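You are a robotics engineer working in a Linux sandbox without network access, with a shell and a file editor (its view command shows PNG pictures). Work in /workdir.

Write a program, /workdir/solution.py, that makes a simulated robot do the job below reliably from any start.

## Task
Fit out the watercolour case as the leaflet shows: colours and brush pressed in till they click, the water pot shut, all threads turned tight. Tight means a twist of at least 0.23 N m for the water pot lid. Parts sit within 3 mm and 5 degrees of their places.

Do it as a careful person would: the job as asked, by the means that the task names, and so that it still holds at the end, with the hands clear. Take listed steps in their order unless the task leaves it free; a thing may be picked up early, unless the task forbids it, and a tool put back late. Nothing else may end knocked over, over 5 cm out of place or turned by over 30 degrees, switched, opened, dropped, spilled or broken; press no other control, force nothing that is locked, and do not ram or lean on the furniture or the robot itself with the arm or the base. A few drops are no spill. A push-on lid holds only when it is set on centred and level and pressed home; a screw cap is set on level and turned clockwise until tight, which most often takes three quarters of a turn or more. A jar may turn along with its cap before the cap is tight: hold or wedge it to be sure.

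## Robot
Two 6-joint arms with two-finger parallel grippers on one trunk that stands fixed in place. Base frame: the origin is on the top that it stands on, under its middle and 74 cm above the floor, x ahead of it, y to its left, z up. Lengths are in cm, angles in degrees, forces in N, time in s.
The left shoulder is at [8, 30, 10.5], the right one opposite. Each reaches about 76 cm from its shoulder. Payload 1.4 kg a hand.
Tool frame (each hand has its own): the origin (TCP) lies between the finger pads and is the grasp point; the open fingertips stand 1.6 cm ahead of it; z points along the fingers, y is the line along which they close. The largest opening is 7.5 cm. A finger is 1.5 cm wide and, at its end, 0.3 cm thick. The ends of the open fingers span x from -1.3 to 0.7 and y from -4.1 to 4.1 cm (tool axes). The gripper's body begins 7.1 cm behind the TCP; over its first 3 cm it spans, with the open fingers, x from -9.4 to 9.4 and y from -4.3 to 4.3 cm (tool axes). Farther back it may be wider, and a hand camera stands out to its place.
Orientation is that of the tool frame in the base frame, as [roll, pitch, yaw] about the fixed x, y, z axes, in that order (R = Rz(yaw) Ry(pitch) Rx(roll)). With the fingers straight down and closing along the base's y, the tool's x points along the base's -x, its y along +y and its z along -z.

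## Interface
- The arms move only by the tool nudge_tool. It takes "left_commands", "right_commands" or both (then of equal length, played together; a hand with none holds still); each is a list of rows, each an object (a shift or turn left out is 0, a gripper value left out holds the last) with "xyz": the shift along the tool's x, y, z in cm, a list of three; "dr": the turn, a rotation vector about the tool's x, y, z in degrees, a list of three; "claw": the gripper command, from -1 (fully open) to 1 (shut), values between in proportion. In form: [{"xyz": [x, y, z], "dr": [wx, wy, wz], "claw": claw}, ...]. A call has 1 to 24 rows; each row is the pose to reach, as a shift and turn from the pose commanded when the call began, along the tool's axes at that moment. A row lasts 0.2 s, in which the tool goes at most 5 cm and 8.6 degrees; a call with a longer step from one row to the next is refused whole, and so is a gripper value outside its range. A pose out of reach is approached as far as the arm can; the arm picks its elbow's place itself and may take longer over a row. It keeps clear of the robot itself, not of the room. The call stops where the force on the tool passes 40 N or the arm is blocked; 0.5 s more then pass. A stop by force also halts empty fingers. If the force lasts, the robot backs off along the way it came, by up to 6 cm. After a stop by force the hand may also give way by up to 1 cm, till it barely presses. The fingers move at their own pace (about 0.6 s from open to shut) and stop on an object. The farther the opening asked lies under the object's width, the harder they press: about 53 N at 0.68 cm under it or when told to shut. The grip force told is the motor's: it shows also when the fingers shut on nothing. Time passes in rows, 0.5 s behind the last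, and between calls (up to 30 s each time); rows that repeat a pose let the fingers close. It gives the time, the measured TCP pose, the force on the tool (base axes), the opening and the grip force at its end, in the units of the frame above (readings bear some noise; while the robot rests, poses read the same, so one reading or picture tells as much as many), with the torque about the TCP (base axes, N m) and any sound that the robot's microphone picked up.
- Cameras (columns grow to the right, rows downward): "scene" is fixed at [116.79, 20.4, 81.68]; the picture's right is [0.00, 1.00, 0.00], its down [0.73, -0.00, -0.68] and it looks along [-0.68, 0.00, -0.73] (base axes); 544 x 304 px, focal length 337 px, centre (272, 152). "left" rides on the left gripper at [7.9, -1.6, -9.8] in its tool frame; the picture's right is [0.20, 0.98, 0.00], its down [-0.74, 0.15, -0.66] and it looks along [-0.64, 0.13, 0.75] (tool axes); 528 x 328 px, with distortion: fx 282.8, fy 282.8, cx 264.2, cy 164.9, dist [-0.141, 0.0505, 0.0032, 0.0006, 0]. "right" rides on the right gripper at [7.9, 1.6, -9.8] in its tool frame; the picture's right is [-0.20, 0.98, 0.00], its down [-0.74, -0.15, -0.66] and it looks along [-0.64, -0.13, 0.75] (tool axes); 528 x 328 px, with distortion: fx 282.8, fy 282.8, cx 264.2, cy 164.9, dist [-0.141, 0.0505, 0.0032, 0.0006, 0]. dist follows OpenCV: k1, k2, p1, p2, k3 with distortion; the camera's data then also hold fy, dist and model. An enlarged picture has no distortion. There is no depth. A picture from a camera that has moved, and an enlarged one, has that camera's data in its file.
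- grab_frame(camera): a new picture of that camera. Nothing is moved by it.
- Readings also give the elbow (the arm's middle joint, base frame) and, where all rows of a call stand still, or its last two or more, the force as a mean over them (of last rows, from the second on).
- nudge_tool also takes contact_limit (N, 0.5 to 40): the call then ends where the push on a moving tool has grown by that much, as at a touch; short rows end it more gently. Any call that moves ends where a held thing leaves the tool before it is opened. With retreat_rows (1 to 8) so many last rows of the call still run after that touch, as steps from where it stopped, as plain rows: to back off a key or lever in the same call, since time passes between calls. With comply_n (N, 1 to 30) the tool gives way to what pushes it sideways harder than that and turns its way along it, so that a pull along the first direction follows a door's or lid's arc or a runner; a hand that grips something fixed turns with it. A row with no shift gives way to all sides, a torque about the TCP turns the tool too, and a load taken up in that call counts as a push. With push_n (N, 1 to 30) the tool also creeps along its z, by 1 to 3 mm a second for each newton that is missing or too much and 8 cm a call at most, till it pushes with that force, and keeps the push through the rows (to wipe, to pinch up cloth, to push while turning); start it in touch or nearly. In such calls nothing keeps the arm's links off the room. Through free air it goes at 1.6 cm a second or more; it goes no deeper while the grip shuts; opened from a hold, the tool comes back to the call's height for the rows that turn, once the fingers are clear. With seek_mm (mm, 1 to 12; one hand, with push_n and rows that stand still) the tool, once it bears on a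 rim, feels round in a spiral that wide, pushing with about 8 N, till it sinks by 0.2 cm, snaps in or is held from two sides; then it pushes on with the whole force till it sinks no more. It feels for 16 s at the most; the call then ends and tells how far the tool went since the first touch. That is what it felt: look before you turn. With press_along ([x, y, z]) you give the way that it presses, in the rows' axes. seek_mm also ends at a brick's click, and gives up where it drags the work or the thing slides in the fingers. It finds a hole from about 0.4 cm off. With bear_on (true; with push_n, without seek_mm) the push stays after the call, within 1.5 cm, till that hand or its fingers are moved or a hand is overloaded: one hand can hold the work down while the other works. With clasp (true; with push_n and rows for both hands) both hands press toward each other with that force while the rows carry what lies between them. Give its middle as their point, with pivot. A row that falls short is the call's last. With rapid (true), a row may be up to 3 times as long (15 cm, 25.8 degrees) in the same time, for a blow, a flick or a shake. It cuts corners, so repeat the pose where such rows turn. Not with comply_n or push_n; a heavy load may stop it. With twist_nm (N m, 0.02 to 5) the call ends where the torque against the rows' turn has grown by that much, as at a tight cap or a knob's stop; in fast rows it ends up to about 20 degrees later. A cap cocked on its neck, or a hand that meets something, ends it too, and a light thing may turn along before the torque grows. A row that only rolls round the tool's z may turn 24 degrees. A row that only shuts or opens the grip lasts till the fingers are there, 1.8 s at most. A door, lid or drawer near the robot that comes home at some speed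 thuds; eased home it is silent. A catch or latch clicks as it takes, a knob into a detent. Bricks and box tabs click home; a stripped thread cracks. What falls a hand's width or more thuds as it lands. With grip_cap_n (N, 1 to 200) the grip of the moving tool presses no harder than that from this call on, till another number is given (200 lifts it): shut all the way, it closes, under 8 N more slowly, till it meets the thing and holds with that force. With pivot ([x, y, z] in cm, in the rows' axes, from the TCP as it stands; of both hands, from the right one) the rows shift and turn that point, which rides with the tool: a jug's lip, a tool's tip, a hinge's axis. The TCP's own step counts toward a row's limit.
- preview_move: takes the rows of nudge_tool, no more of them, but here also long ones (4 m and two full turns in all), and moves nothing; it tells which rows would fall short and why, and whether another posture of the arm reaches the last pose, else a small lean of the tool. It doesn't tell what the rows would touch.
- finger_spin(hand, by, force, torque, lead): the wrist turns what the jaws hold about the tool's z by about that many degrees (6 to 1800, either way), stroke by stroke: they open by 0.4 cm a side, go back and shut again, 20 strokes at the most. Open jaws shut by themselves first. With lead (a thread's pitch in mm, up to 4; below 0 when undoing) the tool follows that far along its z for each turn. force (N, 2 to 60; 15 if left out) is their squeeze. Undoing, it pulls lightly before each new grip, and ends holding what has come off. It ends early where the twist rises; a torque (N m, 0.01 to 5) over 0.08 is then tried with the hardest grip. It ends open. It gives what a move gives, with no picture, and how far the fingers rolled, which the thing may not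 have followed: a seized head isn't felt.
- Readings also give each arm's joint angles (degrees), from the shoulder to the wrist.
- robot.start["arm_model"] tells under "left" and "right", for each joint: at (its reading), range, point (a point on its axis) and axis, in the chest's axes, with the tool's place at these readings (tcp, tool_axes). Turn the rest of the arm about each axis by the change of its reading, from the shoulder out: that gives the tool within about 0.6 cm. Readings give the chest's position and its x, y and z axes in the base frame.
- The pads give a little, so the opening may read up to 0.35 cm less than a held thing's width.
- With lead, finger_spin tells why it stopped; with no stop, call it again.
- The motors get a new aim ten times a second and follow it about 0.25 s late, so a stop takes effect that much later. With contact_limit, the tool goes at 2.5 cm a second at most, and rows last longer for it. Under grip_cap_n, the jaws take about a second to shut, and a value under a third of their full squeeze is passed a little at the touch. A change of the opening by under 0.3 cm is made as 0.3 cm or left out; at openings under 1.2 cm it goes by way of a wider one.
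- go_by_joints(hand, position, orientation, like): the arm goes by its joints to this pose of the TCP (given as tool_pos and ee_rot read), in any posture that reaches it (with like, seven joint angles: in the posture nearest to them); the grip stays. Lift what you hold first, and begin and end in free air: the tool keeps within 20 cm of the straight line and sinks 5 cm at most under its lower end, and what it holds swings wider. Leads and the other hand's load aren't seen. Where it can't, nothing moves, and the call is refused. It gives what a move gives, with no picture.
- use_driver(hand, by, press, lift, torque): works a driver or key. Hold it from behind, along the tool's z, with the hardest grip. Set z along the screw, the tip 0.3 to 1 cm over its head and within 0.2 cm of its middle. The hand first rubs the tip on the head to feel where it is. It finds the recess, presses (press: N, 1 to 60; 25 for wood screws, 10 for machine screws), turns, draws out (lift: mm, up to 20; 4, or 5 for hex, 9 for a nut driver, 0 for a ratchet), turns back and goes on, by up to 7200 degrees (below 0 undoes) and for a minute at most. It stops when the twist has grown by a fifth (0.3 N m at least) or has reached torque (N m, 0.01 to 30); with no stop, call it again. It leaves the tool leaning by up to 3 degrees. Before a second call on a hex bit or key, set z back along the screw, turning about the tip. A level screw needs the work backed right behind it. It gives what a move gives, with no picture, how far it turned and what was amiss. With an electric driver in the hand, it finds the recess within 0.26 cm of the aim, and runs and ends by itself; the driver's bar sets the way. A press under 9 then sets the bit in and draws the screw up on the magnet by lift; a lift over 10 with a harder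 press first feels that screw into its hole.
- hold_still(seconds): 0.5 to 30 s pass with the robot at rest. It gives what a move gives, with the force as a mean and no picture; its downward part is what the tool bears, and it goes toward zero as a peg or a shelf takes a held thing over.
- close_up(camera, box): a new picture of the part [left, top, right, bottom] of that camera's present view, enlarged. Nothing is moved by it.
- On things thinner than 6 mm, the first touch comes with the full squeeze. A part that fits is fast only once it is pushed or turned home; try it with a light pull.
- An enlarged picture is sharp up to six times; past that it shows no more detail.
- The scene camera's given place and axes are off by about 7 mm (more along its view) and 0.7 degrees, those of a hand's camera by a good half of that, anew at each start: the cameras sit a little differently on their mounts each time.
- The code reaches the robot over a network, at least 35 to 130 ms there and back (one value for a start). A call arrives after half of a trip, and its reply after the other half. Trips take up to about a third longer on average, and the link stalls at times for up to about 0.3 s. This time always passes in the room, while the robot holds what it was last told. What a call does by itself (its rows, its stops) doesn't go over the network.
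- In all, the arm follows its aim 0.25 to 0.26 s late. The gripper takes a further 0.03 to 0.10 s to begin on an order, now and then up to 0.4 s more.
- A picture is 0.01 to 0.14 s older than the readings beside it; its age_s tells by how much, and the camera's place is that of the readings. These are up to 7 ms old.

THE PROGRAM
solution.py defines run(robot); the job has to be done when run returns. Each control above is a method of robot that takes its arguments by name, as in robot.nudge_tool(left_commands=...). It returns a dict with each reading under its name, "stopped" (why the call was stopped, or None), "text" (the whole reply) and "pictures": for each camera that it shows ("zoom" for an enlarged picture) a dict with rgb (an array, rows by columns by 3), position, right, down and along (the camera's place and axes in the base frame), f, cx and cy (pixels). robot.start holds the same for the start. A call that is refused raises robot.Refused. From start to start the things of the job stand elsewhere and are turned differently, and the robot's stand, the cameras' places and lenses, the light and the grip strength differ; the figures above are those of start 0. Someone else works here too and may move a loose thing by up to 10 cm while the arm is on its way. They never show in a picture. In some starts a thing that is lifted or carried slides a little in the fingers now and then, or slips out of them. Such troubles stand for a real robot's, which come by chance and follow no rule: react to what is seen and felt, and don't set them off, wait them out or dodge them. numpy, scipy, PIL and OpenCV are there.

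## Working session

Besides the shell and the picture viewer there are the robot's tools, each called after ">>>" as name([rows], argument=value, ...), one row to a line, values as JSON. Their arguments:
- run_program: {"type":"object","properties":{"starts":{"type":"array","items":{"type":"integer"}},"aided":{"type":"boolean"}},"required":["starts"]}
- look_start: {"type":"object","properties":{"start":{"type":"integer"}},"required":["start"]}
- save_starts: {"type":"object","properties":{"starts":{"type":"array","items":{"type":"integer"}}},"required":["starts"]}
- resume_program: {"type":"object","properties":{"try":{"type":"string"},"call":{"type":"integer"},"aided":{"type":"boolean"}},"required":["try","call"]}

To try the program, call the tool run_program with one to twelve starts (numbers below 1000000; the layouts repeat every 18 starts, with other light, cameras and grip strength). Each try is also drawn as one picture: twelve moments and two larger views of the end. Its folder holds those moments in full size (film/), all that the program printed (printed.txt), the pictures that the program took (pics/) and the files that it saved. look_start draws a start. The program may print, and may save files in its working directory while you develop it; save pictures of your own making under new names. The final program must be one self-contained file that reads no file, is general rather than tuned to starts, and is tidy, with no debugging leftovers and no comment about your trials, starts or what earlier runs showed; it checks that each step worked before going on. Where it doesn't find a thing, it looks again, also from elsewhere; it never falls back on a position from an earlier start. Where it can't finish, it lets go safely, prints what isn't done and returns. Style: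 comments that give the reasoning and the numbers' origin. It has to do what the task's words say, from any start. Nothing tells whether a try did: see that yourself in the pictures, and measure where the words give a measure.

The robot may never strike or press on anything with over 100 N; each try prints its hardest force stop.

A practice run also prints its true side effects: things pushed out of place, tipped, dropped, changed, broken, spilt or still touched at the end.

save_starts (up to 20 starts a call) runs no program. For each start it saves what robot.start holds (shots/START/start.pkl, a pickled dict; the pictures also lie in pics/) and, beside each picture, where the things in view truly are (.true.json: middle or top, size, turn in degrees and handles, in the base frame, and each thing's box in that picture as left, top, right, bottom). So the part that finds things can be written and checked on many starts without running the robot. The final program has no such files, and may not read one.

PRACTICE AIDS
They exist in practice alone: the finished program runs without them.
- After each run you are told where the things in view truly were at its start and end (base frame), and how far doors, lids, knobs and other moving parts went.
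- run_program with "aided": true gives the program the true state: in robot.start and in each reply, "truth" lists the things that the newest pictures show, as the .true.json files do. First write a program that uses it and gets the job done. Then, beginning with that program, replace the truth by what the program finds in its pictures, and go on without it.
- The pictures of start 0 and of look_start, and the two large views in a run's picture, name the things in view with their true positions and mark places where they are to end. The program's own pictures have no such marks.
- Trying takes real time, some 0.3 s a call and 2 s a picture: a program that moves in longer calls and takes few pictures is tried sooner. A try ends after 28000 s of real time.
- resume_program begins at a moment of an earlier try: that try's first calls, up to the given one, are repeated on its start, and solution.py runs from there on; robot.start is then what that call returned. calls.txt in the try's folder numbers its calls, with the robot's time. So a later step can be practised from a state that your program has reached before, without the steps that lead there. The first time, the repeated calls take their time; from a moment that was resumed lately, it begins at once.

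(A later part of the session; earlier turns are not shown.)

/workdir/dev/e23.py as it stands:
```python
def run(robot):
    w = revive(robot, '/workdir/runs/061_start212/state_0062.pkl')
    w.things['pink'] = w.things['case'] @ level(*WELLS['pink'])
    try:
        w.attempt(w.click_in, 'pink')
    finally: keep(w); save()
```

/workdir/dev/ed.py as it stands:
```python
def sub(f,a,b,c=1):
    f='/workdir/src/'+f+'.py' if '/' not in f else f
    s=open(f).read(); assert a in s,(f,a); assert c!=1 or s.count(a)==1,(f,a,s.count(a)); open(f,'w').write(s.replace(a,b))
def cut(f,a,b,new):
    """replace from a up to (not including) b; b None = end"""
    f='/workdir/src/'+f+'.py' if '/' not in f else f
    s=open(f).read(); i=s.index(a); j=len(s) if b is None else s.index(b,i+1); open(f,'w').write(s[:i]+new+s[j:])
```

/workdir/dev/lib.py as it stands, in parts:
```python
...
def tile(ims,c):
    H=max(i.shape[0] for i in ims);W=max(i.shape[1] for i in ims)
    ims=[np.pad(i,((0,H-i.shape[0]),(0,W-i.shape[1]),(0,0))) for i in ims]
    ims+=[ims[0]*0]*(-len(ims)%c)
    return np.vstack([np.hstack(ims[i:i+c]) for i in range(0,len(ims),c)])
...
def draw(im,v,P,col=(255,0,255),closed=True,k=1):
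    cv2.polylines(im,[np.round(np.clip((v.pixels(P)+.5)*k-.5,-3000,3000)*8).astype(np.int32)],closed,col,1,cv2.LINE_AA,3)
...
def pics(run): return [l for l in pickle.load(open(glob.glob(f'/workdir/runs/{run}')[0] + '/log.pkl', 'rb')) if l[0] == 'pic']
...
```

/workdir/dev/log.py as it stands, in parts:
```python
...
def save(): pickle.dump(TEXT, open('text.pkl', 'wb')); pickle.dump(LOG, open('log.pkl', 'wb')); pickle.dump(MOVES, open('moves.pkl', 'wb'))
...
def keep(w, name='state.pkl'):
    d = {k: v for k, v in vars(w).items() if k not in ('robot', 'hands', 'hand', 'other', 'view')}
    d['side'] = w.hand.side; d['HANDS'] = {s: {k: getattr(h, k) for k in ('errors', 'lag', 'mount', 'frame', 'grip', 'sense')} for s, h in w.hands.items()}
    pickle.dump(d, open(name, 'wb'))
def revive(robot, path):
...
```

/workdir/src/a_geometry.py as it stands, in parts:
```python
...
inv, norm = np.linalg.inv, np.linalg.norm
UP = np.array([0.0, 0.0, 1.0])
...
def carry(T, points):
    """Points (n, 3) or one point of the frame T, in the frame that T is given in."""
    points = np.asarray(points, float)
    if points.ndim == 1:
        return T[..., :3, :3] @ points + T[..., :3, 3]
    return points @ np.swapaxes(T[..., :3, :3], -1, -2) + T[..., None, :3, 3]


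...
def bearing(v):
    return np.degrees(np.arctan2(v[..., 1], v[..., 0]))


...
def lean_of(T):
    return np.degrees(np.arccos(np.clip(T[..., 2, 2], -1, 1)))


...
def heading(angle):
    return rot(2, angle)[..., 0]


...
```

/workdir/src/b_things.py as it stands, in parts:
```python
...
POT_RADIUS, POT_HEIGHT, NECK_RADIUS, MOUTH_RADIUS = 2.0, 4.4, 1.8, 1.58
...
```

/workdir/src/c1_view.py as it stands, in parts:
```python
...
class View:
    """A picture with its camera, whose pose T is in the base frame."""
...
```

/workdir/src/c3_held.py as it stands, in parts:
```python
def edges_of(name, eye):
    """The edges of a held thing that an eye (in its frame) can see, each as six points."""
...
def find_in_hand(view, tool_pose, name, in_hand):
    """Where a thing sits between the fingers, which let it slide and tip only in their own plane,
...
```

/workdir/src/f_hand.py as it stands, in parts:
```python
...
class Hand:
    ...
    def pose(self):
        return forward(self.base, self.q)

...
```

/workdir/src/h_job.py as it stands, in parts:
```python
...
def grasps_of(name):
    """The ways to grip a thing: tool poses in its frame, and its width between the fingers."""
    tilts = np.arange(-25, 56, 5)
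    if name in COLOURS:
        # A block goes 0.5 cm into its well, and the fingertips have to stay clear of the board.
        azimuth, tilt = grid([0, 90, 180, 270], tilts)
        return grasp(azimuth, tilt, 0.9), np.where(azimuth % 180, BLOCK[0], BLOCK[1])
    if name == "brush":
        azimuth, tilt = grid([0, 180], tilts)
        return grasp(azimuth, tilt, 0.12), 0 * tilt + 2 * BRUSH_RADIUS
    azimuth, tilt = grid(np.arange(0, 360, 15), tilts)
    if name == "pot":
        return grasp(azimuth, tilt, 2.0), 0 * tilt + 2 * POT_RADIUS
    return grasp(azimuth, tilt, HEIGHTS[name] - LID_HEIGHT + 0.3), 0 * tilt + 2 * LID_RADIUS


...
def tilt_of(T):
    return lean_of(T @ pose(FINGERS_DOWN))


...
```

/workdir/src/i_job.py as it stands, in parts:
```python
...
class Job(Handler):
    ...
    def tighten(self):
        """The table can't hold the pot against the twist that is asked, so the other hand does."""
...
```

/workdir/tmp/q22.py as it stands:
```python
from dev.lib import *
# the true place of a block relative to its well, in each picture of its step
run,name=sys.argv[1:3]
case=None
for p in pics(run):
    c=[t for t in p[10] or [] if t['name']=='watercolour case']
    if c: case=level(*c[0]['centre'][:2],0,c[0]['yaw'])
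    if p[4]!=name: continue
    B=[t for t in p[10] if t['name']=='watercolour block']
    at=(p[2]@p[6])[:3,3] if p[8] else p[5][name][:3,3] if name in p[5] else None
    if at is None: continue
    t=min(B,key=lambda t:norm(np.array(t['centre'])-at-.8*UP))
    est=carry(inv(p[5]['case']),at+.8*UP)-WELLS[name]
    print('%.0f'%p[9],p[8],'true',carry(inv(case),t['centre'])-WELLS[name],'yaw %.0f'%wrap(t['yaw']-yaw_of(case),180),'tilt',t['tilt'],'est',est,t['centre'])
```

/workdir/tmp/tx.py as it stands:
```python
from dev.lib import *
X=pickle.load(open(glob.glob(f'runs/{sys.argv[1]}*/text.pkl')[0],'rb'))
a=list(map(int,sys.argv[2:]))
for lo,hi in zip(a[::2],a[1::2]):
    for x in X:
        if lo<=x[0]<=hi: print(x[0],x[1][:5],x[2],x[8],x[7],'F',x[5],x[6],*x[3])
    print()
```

>>> run_program(starts=[231,205,206,207,209], aided=true)

```text
start 231: the program ran to its end; ended at 906 s after 643 calls; force stops 0; side effects: none; picture: runs/063_start231/film.png
truly, at the start (base frame, cm): watercolour case middle [48.3, 27.1, 1.5], turned 63.0 degrees; water pot middle [55.7, 50.7, 2.2], turned 52.0 degrees; watercolour block middle [37.5, 5.9, 0.8], turned 33.0 degrees; watercolour block middle [19.3, 8.9, 0.8], turned 61.0 degrees; watercolour block middle [22.9, 12.8, 0.8], turned 79.0 degrees; watercolour block middle [71.1, 35.0, 0.8], turned 64.0 degrees; watercolour block middle [25.2, 21.4, 0.8], turned 56.0 degrees; watercolour block middle [71.9, 47.0, 0.8], turned 31.0 degrees; watercolour block middle [30.2, 4.2, 0.8], turned 50.0 degrees; watercolour block middle [32.3, 12.0, 0.8], turned 73.0 degrees; watercolour block middle [62.0, 45.7, 0.8], turned 58.0 degrees; watercolour block middle [28.8, 16.6, 0.8], turned 24.0 degrees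; water pot lid middle [63.3, 58.0, 0.7], turned -149.0 degrees; travel brush middle [38.4, 39.7, 1.8], turned 40.0 degrees; watercolour leaflet middle [30.4, 53.5, 13.3], turned 47.0 degrees; brush rest middle [37.9, 39.3, 0.9], turned 40.0 degrees
truly, at the end (base frame, cm): watercolour case middle [48.3, 27.1, 1.5], turned 63.0 degrees; water pot middle [50.5, 37.3, 3.8], turned -89.0 degrees; watercolour block middle [39.4, 19.4, 1.9], turned 63.0 degrees; watercolour block middle [41.2, 22.9, 1.9], turned 63.0 degrees; watercolour block middle [43.0, 26.4, 1.9], turned -117.0 degrees; watercolour block middle [44.7, 29.8, 1.9], turned 63.0 degrees; watercolour block middle [46.5, 33.3, 1.9], turned -118.0 degrees; watercolour block middle [44.0, 17.1, 1.9], turned -118.0 degrees; watercolour block middle [45.8, 20.5, 1.9], turned -117.0 degrees; watercolour block middle [47.6, 24.0, 1.9], turned 63.0 degrees; watercolour block middle [49.4, 27.5, 1.9], turned 63.0 degrees; watercolour block middle [51.1, 31.0, 1.9], turned 63.0 degrees; water pot lid middle [50.5, 37.3, 5.9], turned -134.0 degrees; travel brush middle [53.2, 24.5, 2.7], turned 63.0 degrees; watercolour leaflet middle [28.7, 55.6, 13.3], turned 41.0 degrees; brush rest middle [37.9, 39.3, 0.9], turned 40.0 degrees

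== 0 0 survey == 40 57 purple . 40 pick r21 t20 == 69 102 pink . 69 drag pink [71. 35.] t51 [-11.   5.] . 77 drag pink [60. 40.] t36 [-10.   6.] . 80 search pink . 96 drag pink [65. 38.] t36 [-10.   6.] . 105 pick r50 t25 . 108 pick r52 t25 == 137 176 red . 137 pick r25 t5 == 160 206 orange . 160 pick r26 t0 == 190 243 yellow . 190 pick r40 t5 . 194 search yellow . 210 pick r44 t5 . 214 pick r43 t5 == 239 291 black . 239 pick r26 t20 == 263 321 brown . 265 drag brown [62. 46.] t54 [-1. -0.] . 275 drag brown [61. 45.] t54 [-4. -1.] . 285 drag brown [58. 44.] t42 [-8.  2.] . 293 pick r47 t35 . 296 pick r49 t25 == 321 411 green . 321 pick r32 t10 == 358 451 teal . 358 pick r35 t0 == 391 491 blue . 393 ease_leaflet_back  . 401 drag blue [72. 47.] t48 [-12.  -3.] . 410 pick r56 t30 . 413 pick r60 t40 . 421 set_down blue . 428 pick r31 t5 == 453 601 brush . 453 pick r33 t25
== 480 632 ready_other_hand . 505 look_at_case 
== 507 686 shut_pot . 507 pick r54 t30 . 517 set_down pot . 525 pick r64 t45 . 533 set_down lid . 540 pick r31 t0 . 583 tighten   . slid 587 shut pot [ 1.17 -0.06  0.01  0.   13.    0.  ]
 -0.05 0.30 0.40
== 599 854 seat_pot . 599 set_down shut pot . 606 pick r25 t15 . 618 look_at_case  0.79,0.10,0.08,-0.20
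== 642 903 clear_offAll parts are in place.
calls 643 cpu 86

start 205: the program ran to its end; ended at 789 s after 595 calls; force stops 0; side effects: none; picture: runs/063_start205/film.png
truly, at the start (base frame, cm): watercolour case middle [22.2, -19.7, 1.5], turned -98.0 degrees; water pot middle [35.4, -39.1, 2.2], turned -98.0 degrees; watercolour block middle [7.5, -4.0, 0.8], turned -130.0 degrees; watercolour block middle [34.0, 17.5, 0.8], turned -55.0 degrees; watercolour block middle [34.2, 10.8, 0.8], turned -60.0 degrees; watercolour block middle [28.7, -38.0, 0.8], turned -57.0 degrees; watercolour block middle [31.1, 1.4, 0.8], turned -54.0 degrees; watercolour block middle [9.6, -42.8, 0.8], turned -84.0 degrees; watercolour block middle [18.0, 0.0, 0.8], turned -74.0 degrees; watercolour block middle [23.6, 4.6, 0.8], turned -110.0 degrees; watercolour block middle [18.9, -42.2, 0.8], turned -122.0 degrees; watercolour block middle [24.2, 17.3, 0.8], turned -114.0 degrees; water pot lid middle [35.4, -49.2, 0.7], turned 81.0 degrees; travel brush middle [38.3, -19.5, 1.8], turned -107.0 degrees; brush rest middle [38.5, -18.9, 0.9], turned -107.0 degrees; watercolour leaflet middle [55.3, -7.6, 13.3], turned -89.0 degrees
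truly, at the end (base frame, cm): watercolour case middle [22.1, -19.6, 1.5], turned -99.0 degrees; water pot middle [23.2, -30.0, 3.8], turned -95.0 degrees; watercolour block middle [28.1, -9.4, 1.9], turned 82.0 degrees; watercolour block middle [27.5, -13.3, 1.9], turned -98.0 degrees; watercolour block middle [27.0, -17.2, 1.9], turned 82.0 degrees; watercolour block middle [26.4, -21.0, 1.9], turned -98.0 degrees; watercolour block middle [25.8, -24.9, 1.9], turned 81.0 degrees; watercolour block middle [23.0, -8.7, 1.9], turned 82.0 degrees; watercolour block middle [22.4, -12.5, 1.9], turned -98.0 degrees; watercolour block middle [21.8, -16.4, 1.9], turned 82.0 degrees; watercolour block middle [21.2, -20.2, 1.9], turned -98.0 degrees; watercolour block middle [20.7, -24.1, 1.9], turned -99.0 degrees; water pot lid middle [23.2, -30.0, 5.9], turned -5.0 degrees; travel brush middle [16.6, -18.6, 2.7], turned -99.0 degrees
truly, parts that move: etching press drive gear turns from 0 (shut) to 360 (open) degrees: 0 at the start, 0 to 0 on the way, 0 at the end

== 0 0 survey == 39 48 purple . 39 pick r40 t5 == 61 83 pink . 61 pick r24 t5 == 85 109 red . 85 pick r50 t10 == 117 147 orange . 117 pick r55 t30 . 153 press_on_top  == 162 197 yellow . 162 drag yellow [ 7. -4.] t48 [3. 2.] . 164 drag yellow [ 7. -4.] t57 [4. 2.] . 168 drag yellow [ 7. -4.] t36 [4. 2.] . 170 drag yellow [ 7. -4.] t48 [4. 1.] . 174 drag yellow [ 7. -4.] t42 [2. 2.] . 181 pick r28 t25 == 208 266 black . 208 pick r51 t25click_in: the fingers don't get round the black
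 . 233 pick r51 t40 . 246 set_down black . 253 pick r40 t0 . 284 press_on_top  == 295 372 brown . 295 pick r18 t5 == 321 399 green . 321 pick r39 t5 == 352 441 teal . 352 pick r32 t0 == 384 476 blue . 384 pick r14 t5 . 388 pick r14 t5 . 391 pick r14 t10 . 394 pick r14 t15 == 431 543 brush . 431 pick r34 t5
== 473 583 ready_other_hand . 496 look_at_case 
== 498 633 shut_pot . 498 pick r36 t0 . 546 tighten  0.04 0.22 0.28 0.33 0.44
== 566 755 seat_pot . 566 set_down shut pot . 573 pick r31 t0 0.76,-0.04,-0.03,-0.20
== 594 786 clear_offAll parts are in place.
calls 595 cpu 61

start 206: the program ran to its end; ended at 959 s after 694 calls; force stops 0; side effects: none; picture: runs/063_start206/film.png
truly, at the start (base frame, cm): watercolour case middle [47.9, 31.9, 1.5], turned 35.0 degrees; water pot middle [56.3, 54.5, 2.2], turned 58.0 degrees; watercolour block middle [36.8, 14.4, 0.8], turned 3.0 degrees; watercolour block middle [14.9, 17.3, 0.8], turned 23.0 degrees; watercolour block middle [66.2, 52.6, 0.8], turned 82.0 degrees; watercolour block middle [21.1, 20.9, 0.8], turned 47.0 degrees; watercolour block middle [73.3, 39.1, 0.8], turned 61.0 degrees; watercolour block middle [42.5, 8.4, 0.8], turned 58.0 degrees; watercolour block middle [65.6, 45.9, 0.8], turned 12.0 degrees; watercolour block middle [29.1, 12.4, 0.8], turned 6.0 degrees; water pot lid middle [57.3, 63.8, 0.7], turned -150.0 degrees; travel brush middle [36.0, 50.4, 1.8], turned 60.0 degrees; brush rest middle [35.7, 49.8, 0.9], turned 60.0 degrees; watercolour leaflet middle [28.5, 65.7, 13.3], turned 44.0 degrees
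truly, at the end (base frame, cm): watercolour case middle [47.9, 31.9, 1.5], turned 35.0 degrees; water pot middle [54.7, 39.8, 3.8], turned 161.0 degrees; watercolour block middle [36.5, 29.2, 1.9], turned 35.0 degrees; watercolour block middle [39.7, 31.5, 1.9], turned 35.0 degrees; watercolour block middle [42.9, 33.7, 1.9], turned 35.0 degrees; watercolour block middle [46.0, 36.0, 1.9], turned 35.0 degrees; watercolour block middle [49.2, 38.2, 1.9], turned -145.0 degrees; watercolour block middle [39.5, 25.0, 1.9], turned -145.0 degrees; watercolour block middle [42.7, 27.2, 1.9], turned 35.0 degrees; watercolour block middle [45.8, 29.5, 1.9], turned 35.0 degrees; watercolour block middle [49.0, 31.7, 1.9], turned 35.0 degrees; watercolour block middle [52.2, 34.0, 1.9], turned 34.0 degrees; water pot lid middle [54.7, 39.8, 5.9], turned 114.0 degrees; travel brush middle [51.0, 27.2, 2.7], turned 36.0 degrees; brush rest middle [35.7, 49.8, 0.9], turned 60.0 degrees; watercolour leaflet middle [28.5, 65.7, 13.3], turned 44.0 degrees
truly, parts that move: etching press drive gear turns from 0 (shut) to 360 (open) degrees: 0 at the start, 0 to 0 on the way, 0 at the end

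== 0 0 survey == 36 46 purple . 36 pick r18 t10  . slid 56 purple [ 0.17 -0.1  -0.01 -0.    5.   -0.  ]
 . 76 press_on_top   STOP 87 112.5 stopped in row 2 (left hand): the arm was blocked (hand on something outside); the commanded pose is now the measured one
click_in: the purple doesn't click
 . 91 pick r44 t15 == 124 150 pink . 124 drag pink [66. 53.] t48 [-11.  -4.] . 135 pick r52 t25 . 138 pick r55 t30 == 170 210 red . 170 pick r21 t5 == 201 245 orange . 201 pick r16 t0 == 225 273 yellow . 225 pick r35 t5 == 250 298 black . 250 pick r29 t15 == 282 334 brown . 282 drag brown [66. 46.] t36 [-12.   3.] . 297 pick r52 t25 . 300 pick r54 t30 == 336 408 green . 336 pick r23 t5 == 367 441 teal . 367 pick r43 t10 == 396 472 blue . 396 drag blue [73. 40.] t51 [-11.   4.] . 402 drag blue [75. 39.] t60 [-11.   5.] . 419 pick r59 t45 . 421 pick r60 t40 . 438 set_down blue . 446 pick r31 t5 == 474 593 brush . 474 pick r36 t15
== 510 630 ready_other_hand . 536 look_at_case 
== 538 687 shut_pot . 538 pick r56 t35 . 551 set_down pot . 558 pick r62 t40 . 574 set_down lid . 583 pick r37 t0 . 642 tighten  0.10 0.20 0.26 0.35 0.42
== 657 906 seat_pot . 657 set_down shut pot . 664 pick r25 t25 . 675 look_at_case  0.92,0.25,-0.14,-0.03
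== 693 954 clear_offAll parts are in place.
calls 694 cpu 59

start 207: the program ran to its end; ended at 838 s after 634 calls; force stops 0; side effects: none; picture: runs/063_start207/film.png
truly, at the start (base frame, cm): watercolour case middle [48.9, 27.3, 1.5], turned 48.0 degrees; water pot middle [54.6, 51.4, 2.2], turned 39.0 degrees; watercolour block middle [43.9, 6.7, 0.8], turned 20.0 degrees; watercolour block middle [15.2, 11.2, 0.8], turned 96.0 degrees; watercolour block middle [33.7, 12.3, 0.8], turned 56.0 degrees; watercolour block middle [68.1, 47.1, 0.8], turned 25.0 degrees; watercolour block middle [20.3, 18.7, 0.8], turned 38.0 degrees; watercolour block middle [78.1, 44.1, 0.8], turned 79.0 degrees; watercolour block middle [21.9, 9.7, 0.8], turned 19.0 degrees; watercolour block middle [29.6, 19.6, 0.8], turned 38.0 degrees; watercolour block middle [58.7, 42.4, 0.8], turned 37.0 degrees; watercolour block middle [32.2, 0.6, 0.8], turned 26.0 degrees; water pot lid middle [61.0, 55.1, 0.7], turned -118.0 degrees; travel brush middle [43.9, 42.8, 1.8], turned 42.0 degrees; watercolour leaflet middle [29.7, 52.8, 13.3], turned 55.0 degrees; etching press bed middle [-25.5, 59.4, 11.4], slid to 0.0 (shut 0.0, open 38.0)
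truly, at the end (base frame, cm): watercolour case middle [49.0, 27.3, 1.5], turned 49.0 degrees; water pot middle [53.7, 36.6, 3.8], turned 47.0 degrees; watercolour block middle [38.4, 22.0, 1.9], turned 48.0 degrees; watercolour block middle [41.0, 25.0, 1.9], turned -131.0 degrees; watercolour block middle [43.6, 27.9, 1.9], turned 49.0 degrees; watercolour block middle [46.2, 30.8, 1.9], turned -132.0 degrees; watercolour block middle [48.8, 33.7, 1.9], turned 48.0 degrees; watercolour block middle [42.3, 18.6, 1.9], turned 49.0 degrees; watercolour block middle [44.9, 21.5, 1.9], turned 49.0 degrees; watercolour block middle [47.5, 24.4, 1.9], turned 49.0 degrees; watercolour block middle [50.1, 27.4, 1.9], turned 49.0 degrees; watercolour block middle [52.7, 30.3, 1.9], turned 48.0 degrees; water pot lid middle [53.7, 36.6, 5.9], turned -162.0 degrees; travel brush middle [53.0, 23.4, 2.7], turned 48.0 degrees; watercolour leaflet middle [27.3, 55.4, 13.3], turned 47.0 degrees; brush rest middle [43.4, 42.4, 0.9], turned 42.0 degrees
truly, parts that move: etching press bed slides from 0 (shut) to 380 (open) mm: 0 at the start, 0 to 0 on the way, 0 at the end; etching press drive gear turns from 0 (shut) to 360 (open) degrees: 0 at the start, 0 to 0 on the way, 0 at the end

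== 0 0 survey == 41 49 purple . 41 pick r18 t30 == 75 91 pink . 77 ease_leaflet_back  . 86 drag pink [68. 47.] t42 [-8.  1.] . 95 pick r57 t35 . 98 search pink . 100 pick r59 t40 . 112 set_down pink . 120 pick r31 t5 == 148 214 red . 148 pick r33 t5 == 175 240 orange . 175 pick r21 t0 == 198 270 yellow . 198 pick r44 t10 == 222 294 black . 222 pick r39 t15 == 253 328 brown . 253 pick r54 t30 . 256 search brown . 258 drag brown [62. 49.] t30 [-11.  -4.] . 269 pick r47 t15 . 272 pick r48 t35 . 275 drag brown [52. 45.] t20 [-5. -6.] . 284 pick r42 t15 . 287 pick r43 t10 == 316 408 green . 316 pick r26 t10 == 346 438 teal . 346 pick r26 t5 == 373 466 blue . 373 drag blue [79. 44.] t72 [-8.  1.] . 382 drag blue [70. 45.] t48 [-12.  -3.] . 385 drag blue [71. 45.] t48 [-12.  -3.] . 393 pick r55 t30 . 396 pick r57 t30 == 429 532 brush . 429 pick r40 t20
== 466 568 ready_other_hand . 490 look_at_case 
== 492 618 shut_pot . 492 pick r54 t25 . 502 set_down pot . 509 drag lid [61. 55.] t54 [-11.  -5.] . 517 pick r49 t15 . 520 pick r52 t20 . 530 set_down lid . 537 pick r31 t0 . 581 tighten  0.06 0.19 0.22 0.34 0.39
== 597 790 seat_pot . 597 set_down shut pot . 604 pick r25 t20 . 614 look_at_case  0.82,0.23,0.06,-0.28
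== 633 835 clear_offAll parts are in place.
calls 634 cpu 68

start 209: the program ran to its end; ended at 788 s after 578 calls; force stops 0; side effects: none; picture: runs/063_start209/film.png
truly, at the start (base frame, cm): watercolour case middle [43.0, -34.1, 1.5], turned -41.0 degrees; water pot middle [62.8, -44.4, 2.2], turned -38.0 degrees; watercolour block middle [26.0, -26.5, 0.8], turned -85.0 degrees; watercolour block middle [23.2, -5.6, 0.8], turned -24.0 degrees; watercolour block middle [40.6, -14.2, 0.8], turned -12.0 degrees; watercolour block middle [57.0, -53.2, 0.8], turned -23.0 degrees; watercolour block middle [24.3, -19.5, 0.8], turned -69.0 degrees; watercolour block middle [63.7, -62.2, 0.8], turned -7.0 degrees; watercolour block middle [21.2, -15.0, 0.8], turned -62.0 degrees; watercolour block middle [31.5, -17.3, 0.8], turned -86.0 degrees; watercolour block middle [56.0, -46.0, 0.8], turned -46.0 degrees; watercolour block middle [13.8, -10.7, 0.8], turned -24.0 degrees; water pot lid middle [71.3, -42.5, 0.7], turned 140.0 degrees; travel brush middle [56.8, -30.6, 1.8], turned -55.0 degrees; etching press drive gear middle [44.0, 36.9, 7.0], turned to 0.0 degrees (shut 0.0, open 360.0); etching press roller middle [59.1, 52.0, 16.3], turned to 0.0 degrees (shut 0.0, open 360.0)
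truly, at the end (base frame, cm): watercolour case middle [42.9, -34.2, 1.5], turned -41.0 degrees; water pot middle [52.2, -38.8, 3.8], turned -35.0 degrees; watercolour block middle [37.5, -23.7, 1.9], turned -41.0 degrees; watercolour block middle [40.5, -26.3, 1.9], turned 139.0 degrees; watercolour block middle [43.4, -28.8, 1.9], turned -41.0 degrees; watercolour block middle [46.4, -31.4, 1.9], turned -41.0 degrees; watercolour block middle [49.4, -33.9, 1.9], turned -40.0 degrees; watercolour block middle [34.1, -27.7, 1.9], turned -41.0 degrees; watercolour block middle [37.1, -30.2, 1.9], turned -40.0 degrees; watercolour block middle [40.1, -32.8, 1.9], turned 140.0 degrees; watercolour block middle [43.0, -35.3, 1.9], turned -41.0 degrees; watercolour block middle [46.0, -37.8, 1.9], turned -40.0 degrees; water pot lid middle [52.2, -38.8, 5.9], turned -115.0 degrees; travel brush middle [39.2, -38.3, 2.7], turned -41.0 degrees; etching press drive gear middle [44.0, 36.9, 7.0], turned to 0.0 degrees (shut 0.0, open 360.0); brush rest middle [56.5, -30.1, 0.9], turned -55.0 degrees
truly, parts that move: etching press drive gear turns from 0 (shut) to 360 (open) degrees: 0 at the start, 0 to 0 on the way, 0 at the end; etching press roller turns from 0 (shut) to 360 (open) degrees: 0 at the start, 0 to 0 on the way, 0 at the end

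== 0 0 survey == 34 46 purple . 34 pick r21 t10 == 64 88 pink . 64 pick r56 t30 == 94 120 red . 94 pick r38 t15 == 122 150 orange . 122 pick r30 t5 == 147 187 yellow . 147 pick r20 t0click_in: the yellow doesn't go into its place
 == 193 240 black . 193 pick r21 t5 == 217 268 brown . 217 pick r53 t25 == 256 312 green . 256 pick r28 t0 == 278 342 teal . 278 pick r21 t0 == 300 367 blue . 300 pick r66 t50 . 313 set_down blue . 321 pick r31 t0  . slid 331 blue [0.21 0.   0.02 0.   6.   0.  ]
 . 349 press_on_top  == 357 448 brush . 357 pick r51 t20
== 393 489 ready_other_hand . 417 look_at_case 
== 419 538 shut_pot . 419 pick r59 t35 . 429 set_down pot  . slid 432 pot [ 0.76  0.14 -0.84  0.   24.    0.  ]
 . 439 drag lid [ 71. -42.] t48 [-12.   0.] . 449 pick r55 t25 . 452 search lid . 454 pick r61 t40 . 464 set_down lid . 471 pick r31 t0 . 481 search pot . 525 tighten  0.05 0.18 0.25 0.35 0.42
== 542 743 seat_pot . 542 set_down shut pot . 549 pick r25 t15 . 559 look_at_case  0.63,0.13,0.02,-0.26
== 577 784 clear_offAll parts are in place.
calls 578 cpu 57
```

```bash
cd /workdir && cat > tmp/q43.py <<'E'
from dev.lib import *
ims=[]
for run in ('060_start210','063_start209','061_start212','047_start68'):
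    P=[p for p in pics(run) if p[8]=='pot']
    for p in P[:1]:
        v=View(p[1]); ih,s=find_in_hand(v,p[2],'pot',p[6]); im=cv2.resize(v.rgb.astype(np.uint8),None,fx=2,fy=2)
        for T,c in ((p[6],(0,255,0)),(ih,(255,0,255))):
            for e in edges_of('pot',carry(inv(p[2]@T),v.eye)): draw(im,v,carry(p[2]@T,e),c,False,2)
        t=[t for t in p[10] if t['name']=='water pot']
        print(run,p[9],s,[(x['centre'],x['tilt']) for x in t],carry(p[2]@p[6],2.2*UP),carry(p[2]@ih,2.2*UP),lean_of(p[2]@p[6]),lean_of(p[2]@ih))
        ims.append(im[60:560,250:850])
wr(tile(ims,2))
E
./py tmp/q43.py
```

```text
060_start210 693.9 0.5853621584072874 [([35.8, 38.5, 6.2], 0)] [35.9  38.62  6.1 ] [35.96 38.41  6.23] 0.3679984652576539 25.264787255873664
063_start209 557.3 0.5549580578417196 [([31.9, -46.3, 6.2], 1)] [ 32.   -46.44   6.18] [ 31.75 -46.43   6.25] 1.2689104440817647 24.734173681697676
061_start212 1041.9 0.5970203317382079 [([32.1, -46.2, 6.1], 0)] [ 32.15 -46.38   5.83] [ 31.87 -46.46   6.25] 0.4886112796851634 4.653543793711458
047_start68 542.1 0.5652722436964241 [([32.1, -46.3, 6.2], 0)] [ 32.25 -46.47   5.95] [ 31.99 -46.63   6.23] 0.42503761710865906 0.42503761710865906
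```

View /workdir/tmp/a.png

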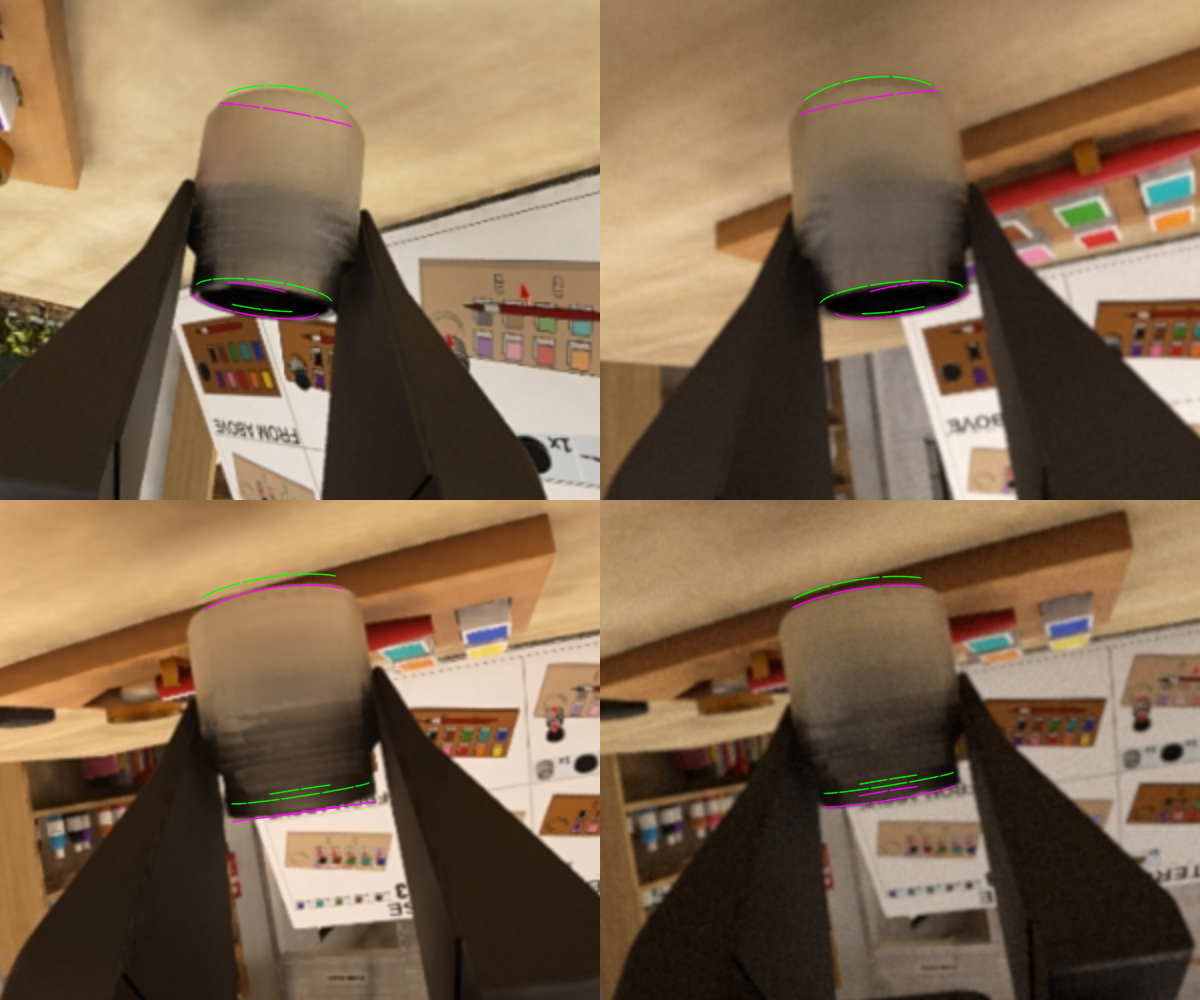

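```bash
cd /workdir && cat > tmp/q44.py <<'E'
from dev.lib import *
old=edges_of
def new(name, eye):
    t = np.linspace(-1, 1, 6)[:, None]
    def arcs(radius, height, angles):
        return [radius * heading(bearing(eye) + angle + 14 * t[:, 0]) + UP * height for angle in angles]
    return np.array(arcs(MOUTH_RADIUS, POT_HEIGHT, (0, 40, -40, 180, 140, -140)) + arcs(POT_RADIUS, 0.1, (0, 25, -25, 50,-50)[:K]))
for d in sorted(glob.glob('runs/0[4-6]*')):
    try: P=pics(d[5:])
    except Exception: continue
    for p in [p for p in P if p[8]=='pot'][:1]:
        v=View(p[1]); t=[t for t in p[10] or [] if t['name']=='water pot']
        if not t: continue
        out=[]
        for f,K in ((old,0),(new,3),(new,5)):
            edges_of=f
            ih,s=find_in_hand(v,p[2],'pot',p[6]); out+=['| %.2f %3.0f'%(s,lean_of(p[2]@ih)),'%5.2f'%(carry(p[2]@ih,2.2*UP)[2]-t[0]['centre'][2])]
        print(d[5:].ljust(13),'tilt %2.0f'%tilt_of(inv(p[6])),'true',t[0]['tilt'],*out)
E
./py tmp/q44.py
```

```text
040_start9    tilt 25 true 0 | 0.58   0 -0.26 | 0.58   0 -0.26 | 0.58   0 -0.26
041_start54   tilt 25 true 1 | 0.53   1 -0.10 | 0.53   1 -0.10 | 0.53   1 -0.10
042_start56   tilt 45 true 1 | 0.41   2  0.03 | 0.41   2  0.03 | 0.41   2  0.03
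044_start58   tilt 35 true 1 | 0.65   1  0.08 | 0.65   1  0.08 | 0.65   1  0.08
044_start69   tilt 25 true 1 | 0.60   2  0.11 | 0.60   2  0.11 | 0.60   2  0.11
045_start59   tilt 35 true 0 | 0.61   1  0.01 | 0.61   1  0.01 | 0.61   1  0.01
045_start62   tilt 35 true 0 | 0.66   0 -0.05 | 0.66   0 -0.05 | 0.66   0 -0.05
045_start65   tilt 35 true 0 | 0.61   1  0.03 | 0.61   1  0.03 | 0.61   1  0.03
045_start84   tilt 35 true 1 | 0.52   1  0.02 | 0.52   1  0.02 | 0.52   1  0.02
047_start67   tilt 35 true 2 | 0.59   2  0.12 | 0.59   2  0.12 | 0.59   2  0.12
047_start68   tilt 50 true 0 | 0.57   0  0.03 | 0.57   0  0.03 | 0.57   0  0.03
047_start70   tilt 30 true 1 | 0.62   1 -0.02 | 0.62   1 -0.02 | 0.62   1 -0.02
047_start71   tilt 30 true 1 | 0.56   3  0.05 | 0.56   3  0.05 | 0.56   3  0.05
048_start68   tilt 50 true 1 | 0.55   0  0.08 | 0.55   0  0.08 | 0.55   0  0.08
060_start200  tilt 45 true 2 | 0.34   0  0.24 | 0.34   0  0.24 | 0.34   0  0.24
060_start201  tilt 30 true 0 | 0.56   1 -0.05 | 0.56   1 -0.05 | 0.56   1 -0.05
060_start210  tilt 35 true 0 | 0.59  25  0.03 | 0.59  25  0.03 | 0.59  25  0.03
061_start212  tilt 50 true 0 | 0.60   5  0.15 | 0.60   5  0.15 | 0.60   5  0.15
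061_start216  tilt 25 true 1 | 0.53   3 -0.07 | 0.53   3 -0.07 | 0.53   3 -0.07
063_start206  tilt 35 true 0 | 0.63   0 -0.02 | 0.63   0 -0.02 | 0.63   0 -0.02
063_start207  tilt 25 true 0 | 0.48   0 -0.19 | 0.48   0 -0.19 | 0.48   0 -0.19
063_start209  tilt 35 true 1 | 0.55  25  0.05 | 0.55  25  0.05 | 0.55  25  0.05
063_start231  tilt 30 true 0 | 0.55   0  0.04 | 0.55   0  0.04 | 0.55   0  0.04
```

```bash
cd /workdir && sed -i 's/            edges_of=f/            import dev.lib; dev.lib.edges_of=f/' tmp/q44.py && ./py tmp/q44.py
```

```text
040_start9    tilt 25 true 0 | 0.58   0 -0.26 | 0.56   1 -0.27 | 0.51   0 -0.26
041_start54   tilt 25 true 1 | 0.53   1 -0.10 | 0.56   1 -0.11 | 0.52   1 -0.11
042_start56   tilt 45 true 1 | 0.41   2  0.03 | 0.38   3  0.01 | 0.36   2 -0.01
044_start58   tilt 35 true 1 | 0.65   1  0.08 | 0.72   1  0.09 | 0.68   1  0.08
044_start69   tilt 25 true 1 | 0.60   2  0.11 | 0.64   2  0.15 | 0.57   2  0.14
045_start59   tilt 35 true 0 | 0.61   1  0.01 | 0.66   1  0.02 | 0.61   1  0.01
045_start62   tilt 35 true 0 | 0.66   0 -0.05 | 0.73   0 -0.05 | 0.68   0 -0.05
045_start65   tilt 35 true 0 | 0.61   1  0.03 | 0.69   1  0.05 | 0.61   1  0.02
045_start84   tilt 35 true 1 | 0.52   1  0.02 | 0.55   1  0.01 | 0.51   1  0.01
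047_start67   tilt 35 true 2 | 0.59   2  0.12 | 0.65   2  0.12 | 0.61   2  0.12
047_start68   tilt 50 true 0 | 0.57   0  0.03 | 0.61   4  0.12 | 0.61   5  0.13
047_start70   tilt 30 true 1 | 0.62   1 -0.02 | 0.69   1 -0.02 | 0.65   1 -0.01
047_start71   tilt 30 true 1 | 0.56   3  0.05 | 0.56   1  0.02 | 0.53   1  0.02
048_start68   tilt 50 true 1 | 0.55   0  0.08 | 0.60   5  0.19 | 0.60   4  0.18
060_start200  tilt 45 true 2 | 0.34   0  0.24 | 0.45   2  0.17 | 0.41   2  0.16
060_start201  tilt 30 true 0 | 0.56   1 -0.05 | 0.62   1 -0.06 | 0.58   1 -0.04
060_start210  tilt 35 true 0 | 0.59  25  0.03 | 0.59   1  0.04 | 0.54   0  0.07
061_start212  tilt 50 true 0 | 0.60   5  0.15 | 0.62   5  0.13 | 0.60   5  0.14
061_start216  tilt 25 true 1 | 0.53   3 -0.07 | 0.53   2 -0.12 | 0.45   2 -0.10
063_start206  tilt 35 true 0 | 0.63   0 -0.02 | 0.69   0 -0.02 | 0.64   0 -0.03
063_start207  tilt 25 true 0 | 0.48   0 -0.19 | 0.46   0 -0.23 | 0.42   0 -0.19
063_start209  tilt 35 true 1 | 0.55  25  0.05 | 0.55   1  0.04 | 0.49   1  0.04
063_start231  tilt 30 true 0 | 0.55   0  0.04 | 0.61   1  0.09 | 0.55   0  0.04
```

```bash
cd /workdir && cat > tmp/ed1.py <<'E'
import sys; sys.path.insert(0,'dev')
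from ed import *
sub('c3_held','''    if name == "pot":
        return np.array(arcs(MOUTH_RADIUS, POT_HEIGHT, (0, 30, -30, 60, -60, 165, -165)) + arcs(POT_RADIUS, 0.1, (0, 30, -30)))
''','''    if name == "pot":  # its mouth looks the same tipped either way, so that must not decide
        return np.array(arcs(MOUTH_RADIUS, POT_HEIGHT, (0, 40, -40, 140, -140, 180)) + arcs(POT_RADIUS, 0.1, (0, 25, -25)))
''')
E
python3 tmp/ed1.py; ./py tmp/tx.py 063_start205 208 246 | cut -c1-100; ./py tmp/tx.py 063_start205 384 400 | cut -c1-100; ./py tmp/q22.py 063_start206 purple;  ./py tmp/q22.py 063_start209 yellow; ./py tmp/q22.py 060_start200 orange
```

```text
208 nudge 265.8 follow [27.72 -9.48  7.61] F [-0.3, 0.3, -2.7] 3.0
209 nudge 270.0 follow [24.33 16.21  6.49] F [-1.4, -6.1, -1.4] 4.8
210 hold_ 272.6 travel [24.17 16.16  6.42] F [-0.9, -5.3, -1.0] 4.8
211 go_by 273.4 reaches [24.18 16.28  6.51] F [-0.7, 0.9, 0.2] 4.8
212 previ None hover [24.18 16.28  6.51] F None None
213 grab_ None _logged [24.18 16.28  6.51] F None None
214 nudge 274.6 follow [24.18 16.31  6.19] F [-0.2, 0.9, 1.5] 4.8
215 hold_ 277.1 move [24.19 16.35  6.17] F [1.2, 0.2, 2.0] 4.8
216 go_by 277.9 command [24.17 16.34  6.15] F [0.0, 0.1, 0.6] 4.8
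217 nudge 278.8 follow [24.19 16.39  5.8 ] F [0.5, 0.9, 1.7] 4.8
218 hold_ 281.4 move [24.19 16.45  5.8 ] F [0.4, 0.4, 1.4] 4.8
219 go_by 282.1 command [24.18 16.5   5.86] F [0.3, 0.3, 0.4] 4.8
220 nudge 283.0 follow [24.17 16.48  5.81] F [0.3, 0.1, 0.4] 4.8
221 hold_ 285.6 move [24.18 16.5   5.78] F [-1.0, -1.7, 1.1] 4.8
222 go_by 286.5 command [24.17 16.48  5.78] F [-0.7, -0.7, -0.6] 4.8
223 nudge 287.2 follow [24.13 16.47  5.74] F [-0.4, -0.6, 1.7] 4.8
224 hold_ 289.8 move [24.13 16.45  5.72] F [0.4, -1.1, 0.9] 4.8
225 go_by 290.6 command [24.13 16.49  5.76] F [0.1, 0.1, 0.4] 4.8
226 nudge 291.5 follow [24.14 16.51  5.59] F [0.9, 2.0, 2.7] 4.8
227 hold_ 294.0 move [24.14 16.51  5.55] F [0.3, 0.1, 1.8] 4.8
228 go_by 294.8 command [24.14 16.53  5.58] F [0.3, 0.0, -0.1] 4.8
229 nudge 295.6 follow [24.15 16.58  5.4 ] F [1.7, 2.3, 2.1] 4.8
230 hold_ 298.2 move [24.16 16.61  5.36] F [0.5, 1.8, 1.2] 4.8
231 hold_ 299.2 attempt [24.16 16.61  5.35] F [1.4, 1.5, 1.5] 4.8
232 go_by 300.0 command [24.16 16.61  5.36] F [-0.6, -0.3, 0.8] 4.8
233 nudge 301.4 follow [24.36 16.35  9.08] F [-2.2, -7.1, -2.1] 4.8
234 nudge 304.9 follow [23.67 13.81  9.37] F [3.5, 6.1, 0.9] 4.8
235 grab_ None _logged [23.67 13.81  9.37] F None None
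236 nudge 308.5 follow [24.   16.8   6.32] F [0.5, 1.0, 2.5] 4.8
237 previ None hover [24.   16.8   6.32] F None None
238 nudge 309.8 follow [23.95 16.68  3.57] F [-0.2, 1.0, 3.0] 4.8
239 nudge 310.8 follow [23.98 16.88  3.97] F [-0.2, 0.1, -3.1] 4.8
240 nudge 312.0 follow [24.   16.66  2.13] F [0.3, 1.1, 1.9] 4.8
241 nudge 312.9 follow [23.9  16.94  2.75] F [0.9, 0.2, -3.0] 4.8
242 nudge 313.9 follow [23.88 16.71  2.6 ] F [-2.4, -5.0, -1.1] 4.8
243 nudge 314.9 follow [24.02 17.    2.75] F [-1.3, -5.5, 1.0] 4.8
244 nudge 316.0 follow [23.97 17.    2.58] F [0.2, 3.5, 1.7] 4.8
245 nudge 317.0 set_opening [23.99 17.04  2.56] F [1.1, 2.3, 1.7] 3.08
246 nudge 318.4 follow [24.07 16.99  6.6 ] F [0.5, 0.1, -2.8] 3.08

384 nudge 476.0 follow [ 22.59 -12.32   7.52] F [-1.1, 0.0, -2.8] 3.9
385 nudge 479.4 follow [ 10.95 -42.78   6.56] F [4.1, -1.3, 0.5] 3.9
386 hold_ 482.0 travel [ 10.92 -42.77   6.55] F [4.3, -1.4, 1.1] 3.9
387 go_by 482.8 reaches [ 10.92 -42.77   6.56] F [0.9, -0.8, 0.2] 3.9
388 previ None hover [ 10.92 -42.77   6.56] F None None
389 nudge 488.4 follow [ 13.04 -42.05   9.26] F [1.5, 1.3, 1.2] 3.9
390 nudge 491.1 follow [  9.92 -43.14   6.45] F [1.9, 0.5, 2.7] 3.9
391 previ None hover [  9.91 -43.     6.45] F None None
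392 nudge 496.8 follow [ 15.19 -50.99  10.53] F [-0.9, -2.3, 3.0] 3.9
393 nudge 500.8 follow [  9.54 -42.78   6.43] F [-0.1, 3.5, -3.7] 3.9
394 previ None hover [  9.54 -42.81   6.43] F None None
395 nudge 504.7 follow [  9.96 -43.14   6.32] F [1.1, 0.1, 3.1] 4.8
396 previ None hover [  9.93 -43.04   6.39] F None None
397 grab_ None _logged [  9.93 -43.04   6.39] F None None
398 nudge 506.1 follow [  9.57 -43.21   4.11] F [1.9, -0.1, 1.6] 4.8
399 nudge 507.3 follow [  9.58 -43.21   2.47] F [0.7, -0.4, 2.4] 4.8
400 nudge 508.2 set_opening [  9.57 -43.21   2.45] F [0.3, 0.5, 3.9] 3.08

55 None true [-32.96   1.96  -0.4 ] yaw 12 tilt 0 est [-33.17   1.94  -0.4 ] [21.1, 20.9, 0.8]
67 purple true [0.13 0.4  4.7 ] yaw 0 tilt 1 est [0.17 0.29 4.66] [49.1, 38.6, 5.9]
76 purple true [ 0.06 -0.04  1.6 ] yaw -1 tilt 1 est [0.11 0.03 1.52] [49.3, 38.2, 2.8]
82 purple true [-0.21  0.27  1.5 ] yaw 0 tilt 6 est [-0.13  0.15  1.48] [48.9, 38.3, 2.7]
86 purple true [ 0.06 -0.04  1.7 ] yaw 0 tilt 5 est [ 0.   -0.04  1.59] [49.3, 38.2, 2.9]
120 None true [-0.02  0.02  0.8 ] yaw 1 tilt 0 est [ 0.  -0.   0.8] [49.2, 38.2, 2.0]
126 purple true [0.04 0.1  5.1 ] yaw 0 tilt 1 est [0.13 0.06 4.95] [49.2, 38.3, 6.3]
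135 purple true [0.04 0.1  1.7 ] yaw 0 tilt 2 est [0.1  0.09 1.69] [49.2, 38.3, 2.9]
140 purple true [-0.1   0.07  1.7 ] yaw 0 tilt 3 est [-0.01  0.03  1.62] [49.1, 38.2, 2.9]
189 None true [-6.91 -9.68 -0.4 ] yaw -44 tilt 0 est [-6.94 -9.72 -0.27] [26.0, -26.5, 0.8]
197 yellow true [-0.26  0.21  4.8 ] yaw 1 tilt 0 est [-0.22  0.13  4.78] [37.5, -23.4, 6.0]
204 yellow true [0.09 0.11 1.8 ] yaw 0 tilt 2 est [0.08 0.16 1.68] [37.7, -23.7, 3.0]
210 yellow true [ 0.   -0.09  1.6 ] yaw 0 tilt 1 est [ 0.07 -0.01  1.61] [37.5, -23.8, 2.8]
224 yellow true [ 0.08 -0.03  4.8 ] yaw 0 tilt 1 est [0.01 0.03 4.69] [37.6, -23.8, 6.0]
229 yellow true [-0.14 -0.08  1.6 ] yaw 0 tilt 2 est [-0.05 -0.    1.57] [37.4, -23.7, 2.8]
230 yellow true [ 0.   -0.09  1.7 ] yaw 0 tilt 2 est [-0.03  0.03  1.59] [37.5, -23.8, 2.9]
257 None true [-30.26  -1.7   -0.4 ] yaw 60 tilt 0 est [-30.54  -1.52  -0.13] [12.9, 11.9, 0.8]
267 orange true [0.25 0.14 4.8 ] yaw 1 tilt 1 est [0.24 0.23 4.77] [38.7, 28.3, 6.0]
272 orange true [ 0.02 -0.07  1.7 ] yaw 0 tilt 1 est [ 0.05 -0.01  1.63] [38.6, 28.0, 2.9]
273 orange true [-0.07 -0.03  1.6 ] yaw 1 tilt 1 est [ 0.07 -0.01  1.59] [38.5, 28.0, 2.8]
286 orange true [-0.07 -0.03  4.8 ] yaw 0 tilt 1 est [ 0.13 -0.02  4.78] [38.5, 28.0, 6.0]
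292 orange true [-0.07 -0.03  1.7 ] yaw 0 tilt 2 est [0.06 0.06 1.62] [38.5, 28.0, 2.9]
```

```bash
cd /workdir && cat > dev/e24.py <<'E'

TIGHT = 0.9
def DEBUG(w, tag):
    if isinstance(tag, Exception): return
    print('', ','.join('%.2f' % x for x in tag[1:]), end='')
    r = w.hand.reply; s = w.hand.side
    print(' (z %.2f)' % (np.array(r[s + '_moment']) @ w.hand.pose[:3, 2]), end='')
    if tag[0] == 'gripped' or tag[0] % 10 == 0:
        v = w.robot.grab_frame(camera='scene')
        print([(t['yaw'], t['tilt']) for t in v['truth'] if 'pot' in t['name']], end='')
def run(robot):
    w = revive(robot, '/workdir/runs/063_start231/state_0599.pkl'); w.tight = False
    try:
        w.tighten()
    finally: keep(w); save()
E
./mk dev/log.py dev/e24.py; ./py tmp/tx.py 063_start231 578 599 | cut -c1-100
```

```text
578 nudge 816.5 follow [27.83 17.59  5.32] F [2.6, -0.6, 17.0] 4.05
579 nudge 819.3 follow [27.78 17.93  5.29] F [1.2, -2.3, 14.2] 4.05
580 nudge 820.3 relax [27.8  17.77  5.4 ] F [-1.6, 0.7, 3.6] 4.05
581 nudge 821.5 follow [27.9  17.67  7.45] F [-0.4, 0.0, -3.0] 4.05
582 nudge 822.8 follow [26.73 16.43 13.55] F [1.1, 0.7, -2.3] 4.05
583 grab_ None _logged [26.73 16.43 13.55] F None None
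584 nudge 828.0 follow [23.42  6.03 17.27] F [-1.3, 0.2, 2.3] 7.5
585 nudge 833.4 follow [21.68 18.07 19.08] F [1.0, -1.3, 2.4] 4.05
586 nudge 834.4 follow [21.85 17.69 19.58] F [0.4, -1.7, 2.6] 4.05
587 grab_ None _logged [21.85 17.69 19.58] F None None
588 nudge 836.7 follow [21.55 17.77 19.67] F [2.2, 0.4, 3.0] 4.05
589 nudge 838.3 follow [21.58 17.79 19.66] F [1.2, 0.6, 3.4] 4.05
590 nudge 839.7 follow [21.57 17.78 19.65] F [2.4, 0.8, 3.2] 4.05
591 nudge 840.9 follow [21.57 17.78 19.63] F [1.2, 0.1, 2.6] 4.05
592 nudge 842.0 follow [21.57 17.78 19.62] F [2.4, 0.6, 2.2] 4.05
593 nudge 843.7 set_opening [21.56 17.79 19.63] F [1.2, 1.6, 2.6] 4.05
594 nudge 844.7 follow [21.6  17.8  19.65] F [1.7, 1.2, 2.6] 4.05
595 nudge 845.7 follow [21.69 17.8  19.64] F [2.8, 1.6, 4.2] 4.05
596 nudge 846.5 relax [21.68 17.79 19.66] F [1.4, 2.2, -0.6] 4.05
597 nudge 847.6 set_opening [23.62 16.05 16.11] F [0.1, 0.2, 0.1] 7.46
598 nudge 849.6 follow [23.41  6.29 17.21] F [1.6, 3.0, 0.1] 7.46
599 nudge 854.1 follow [ 15.79 -15.54  17.79] F [1.3, -1.2, -3.6] 7.46
```

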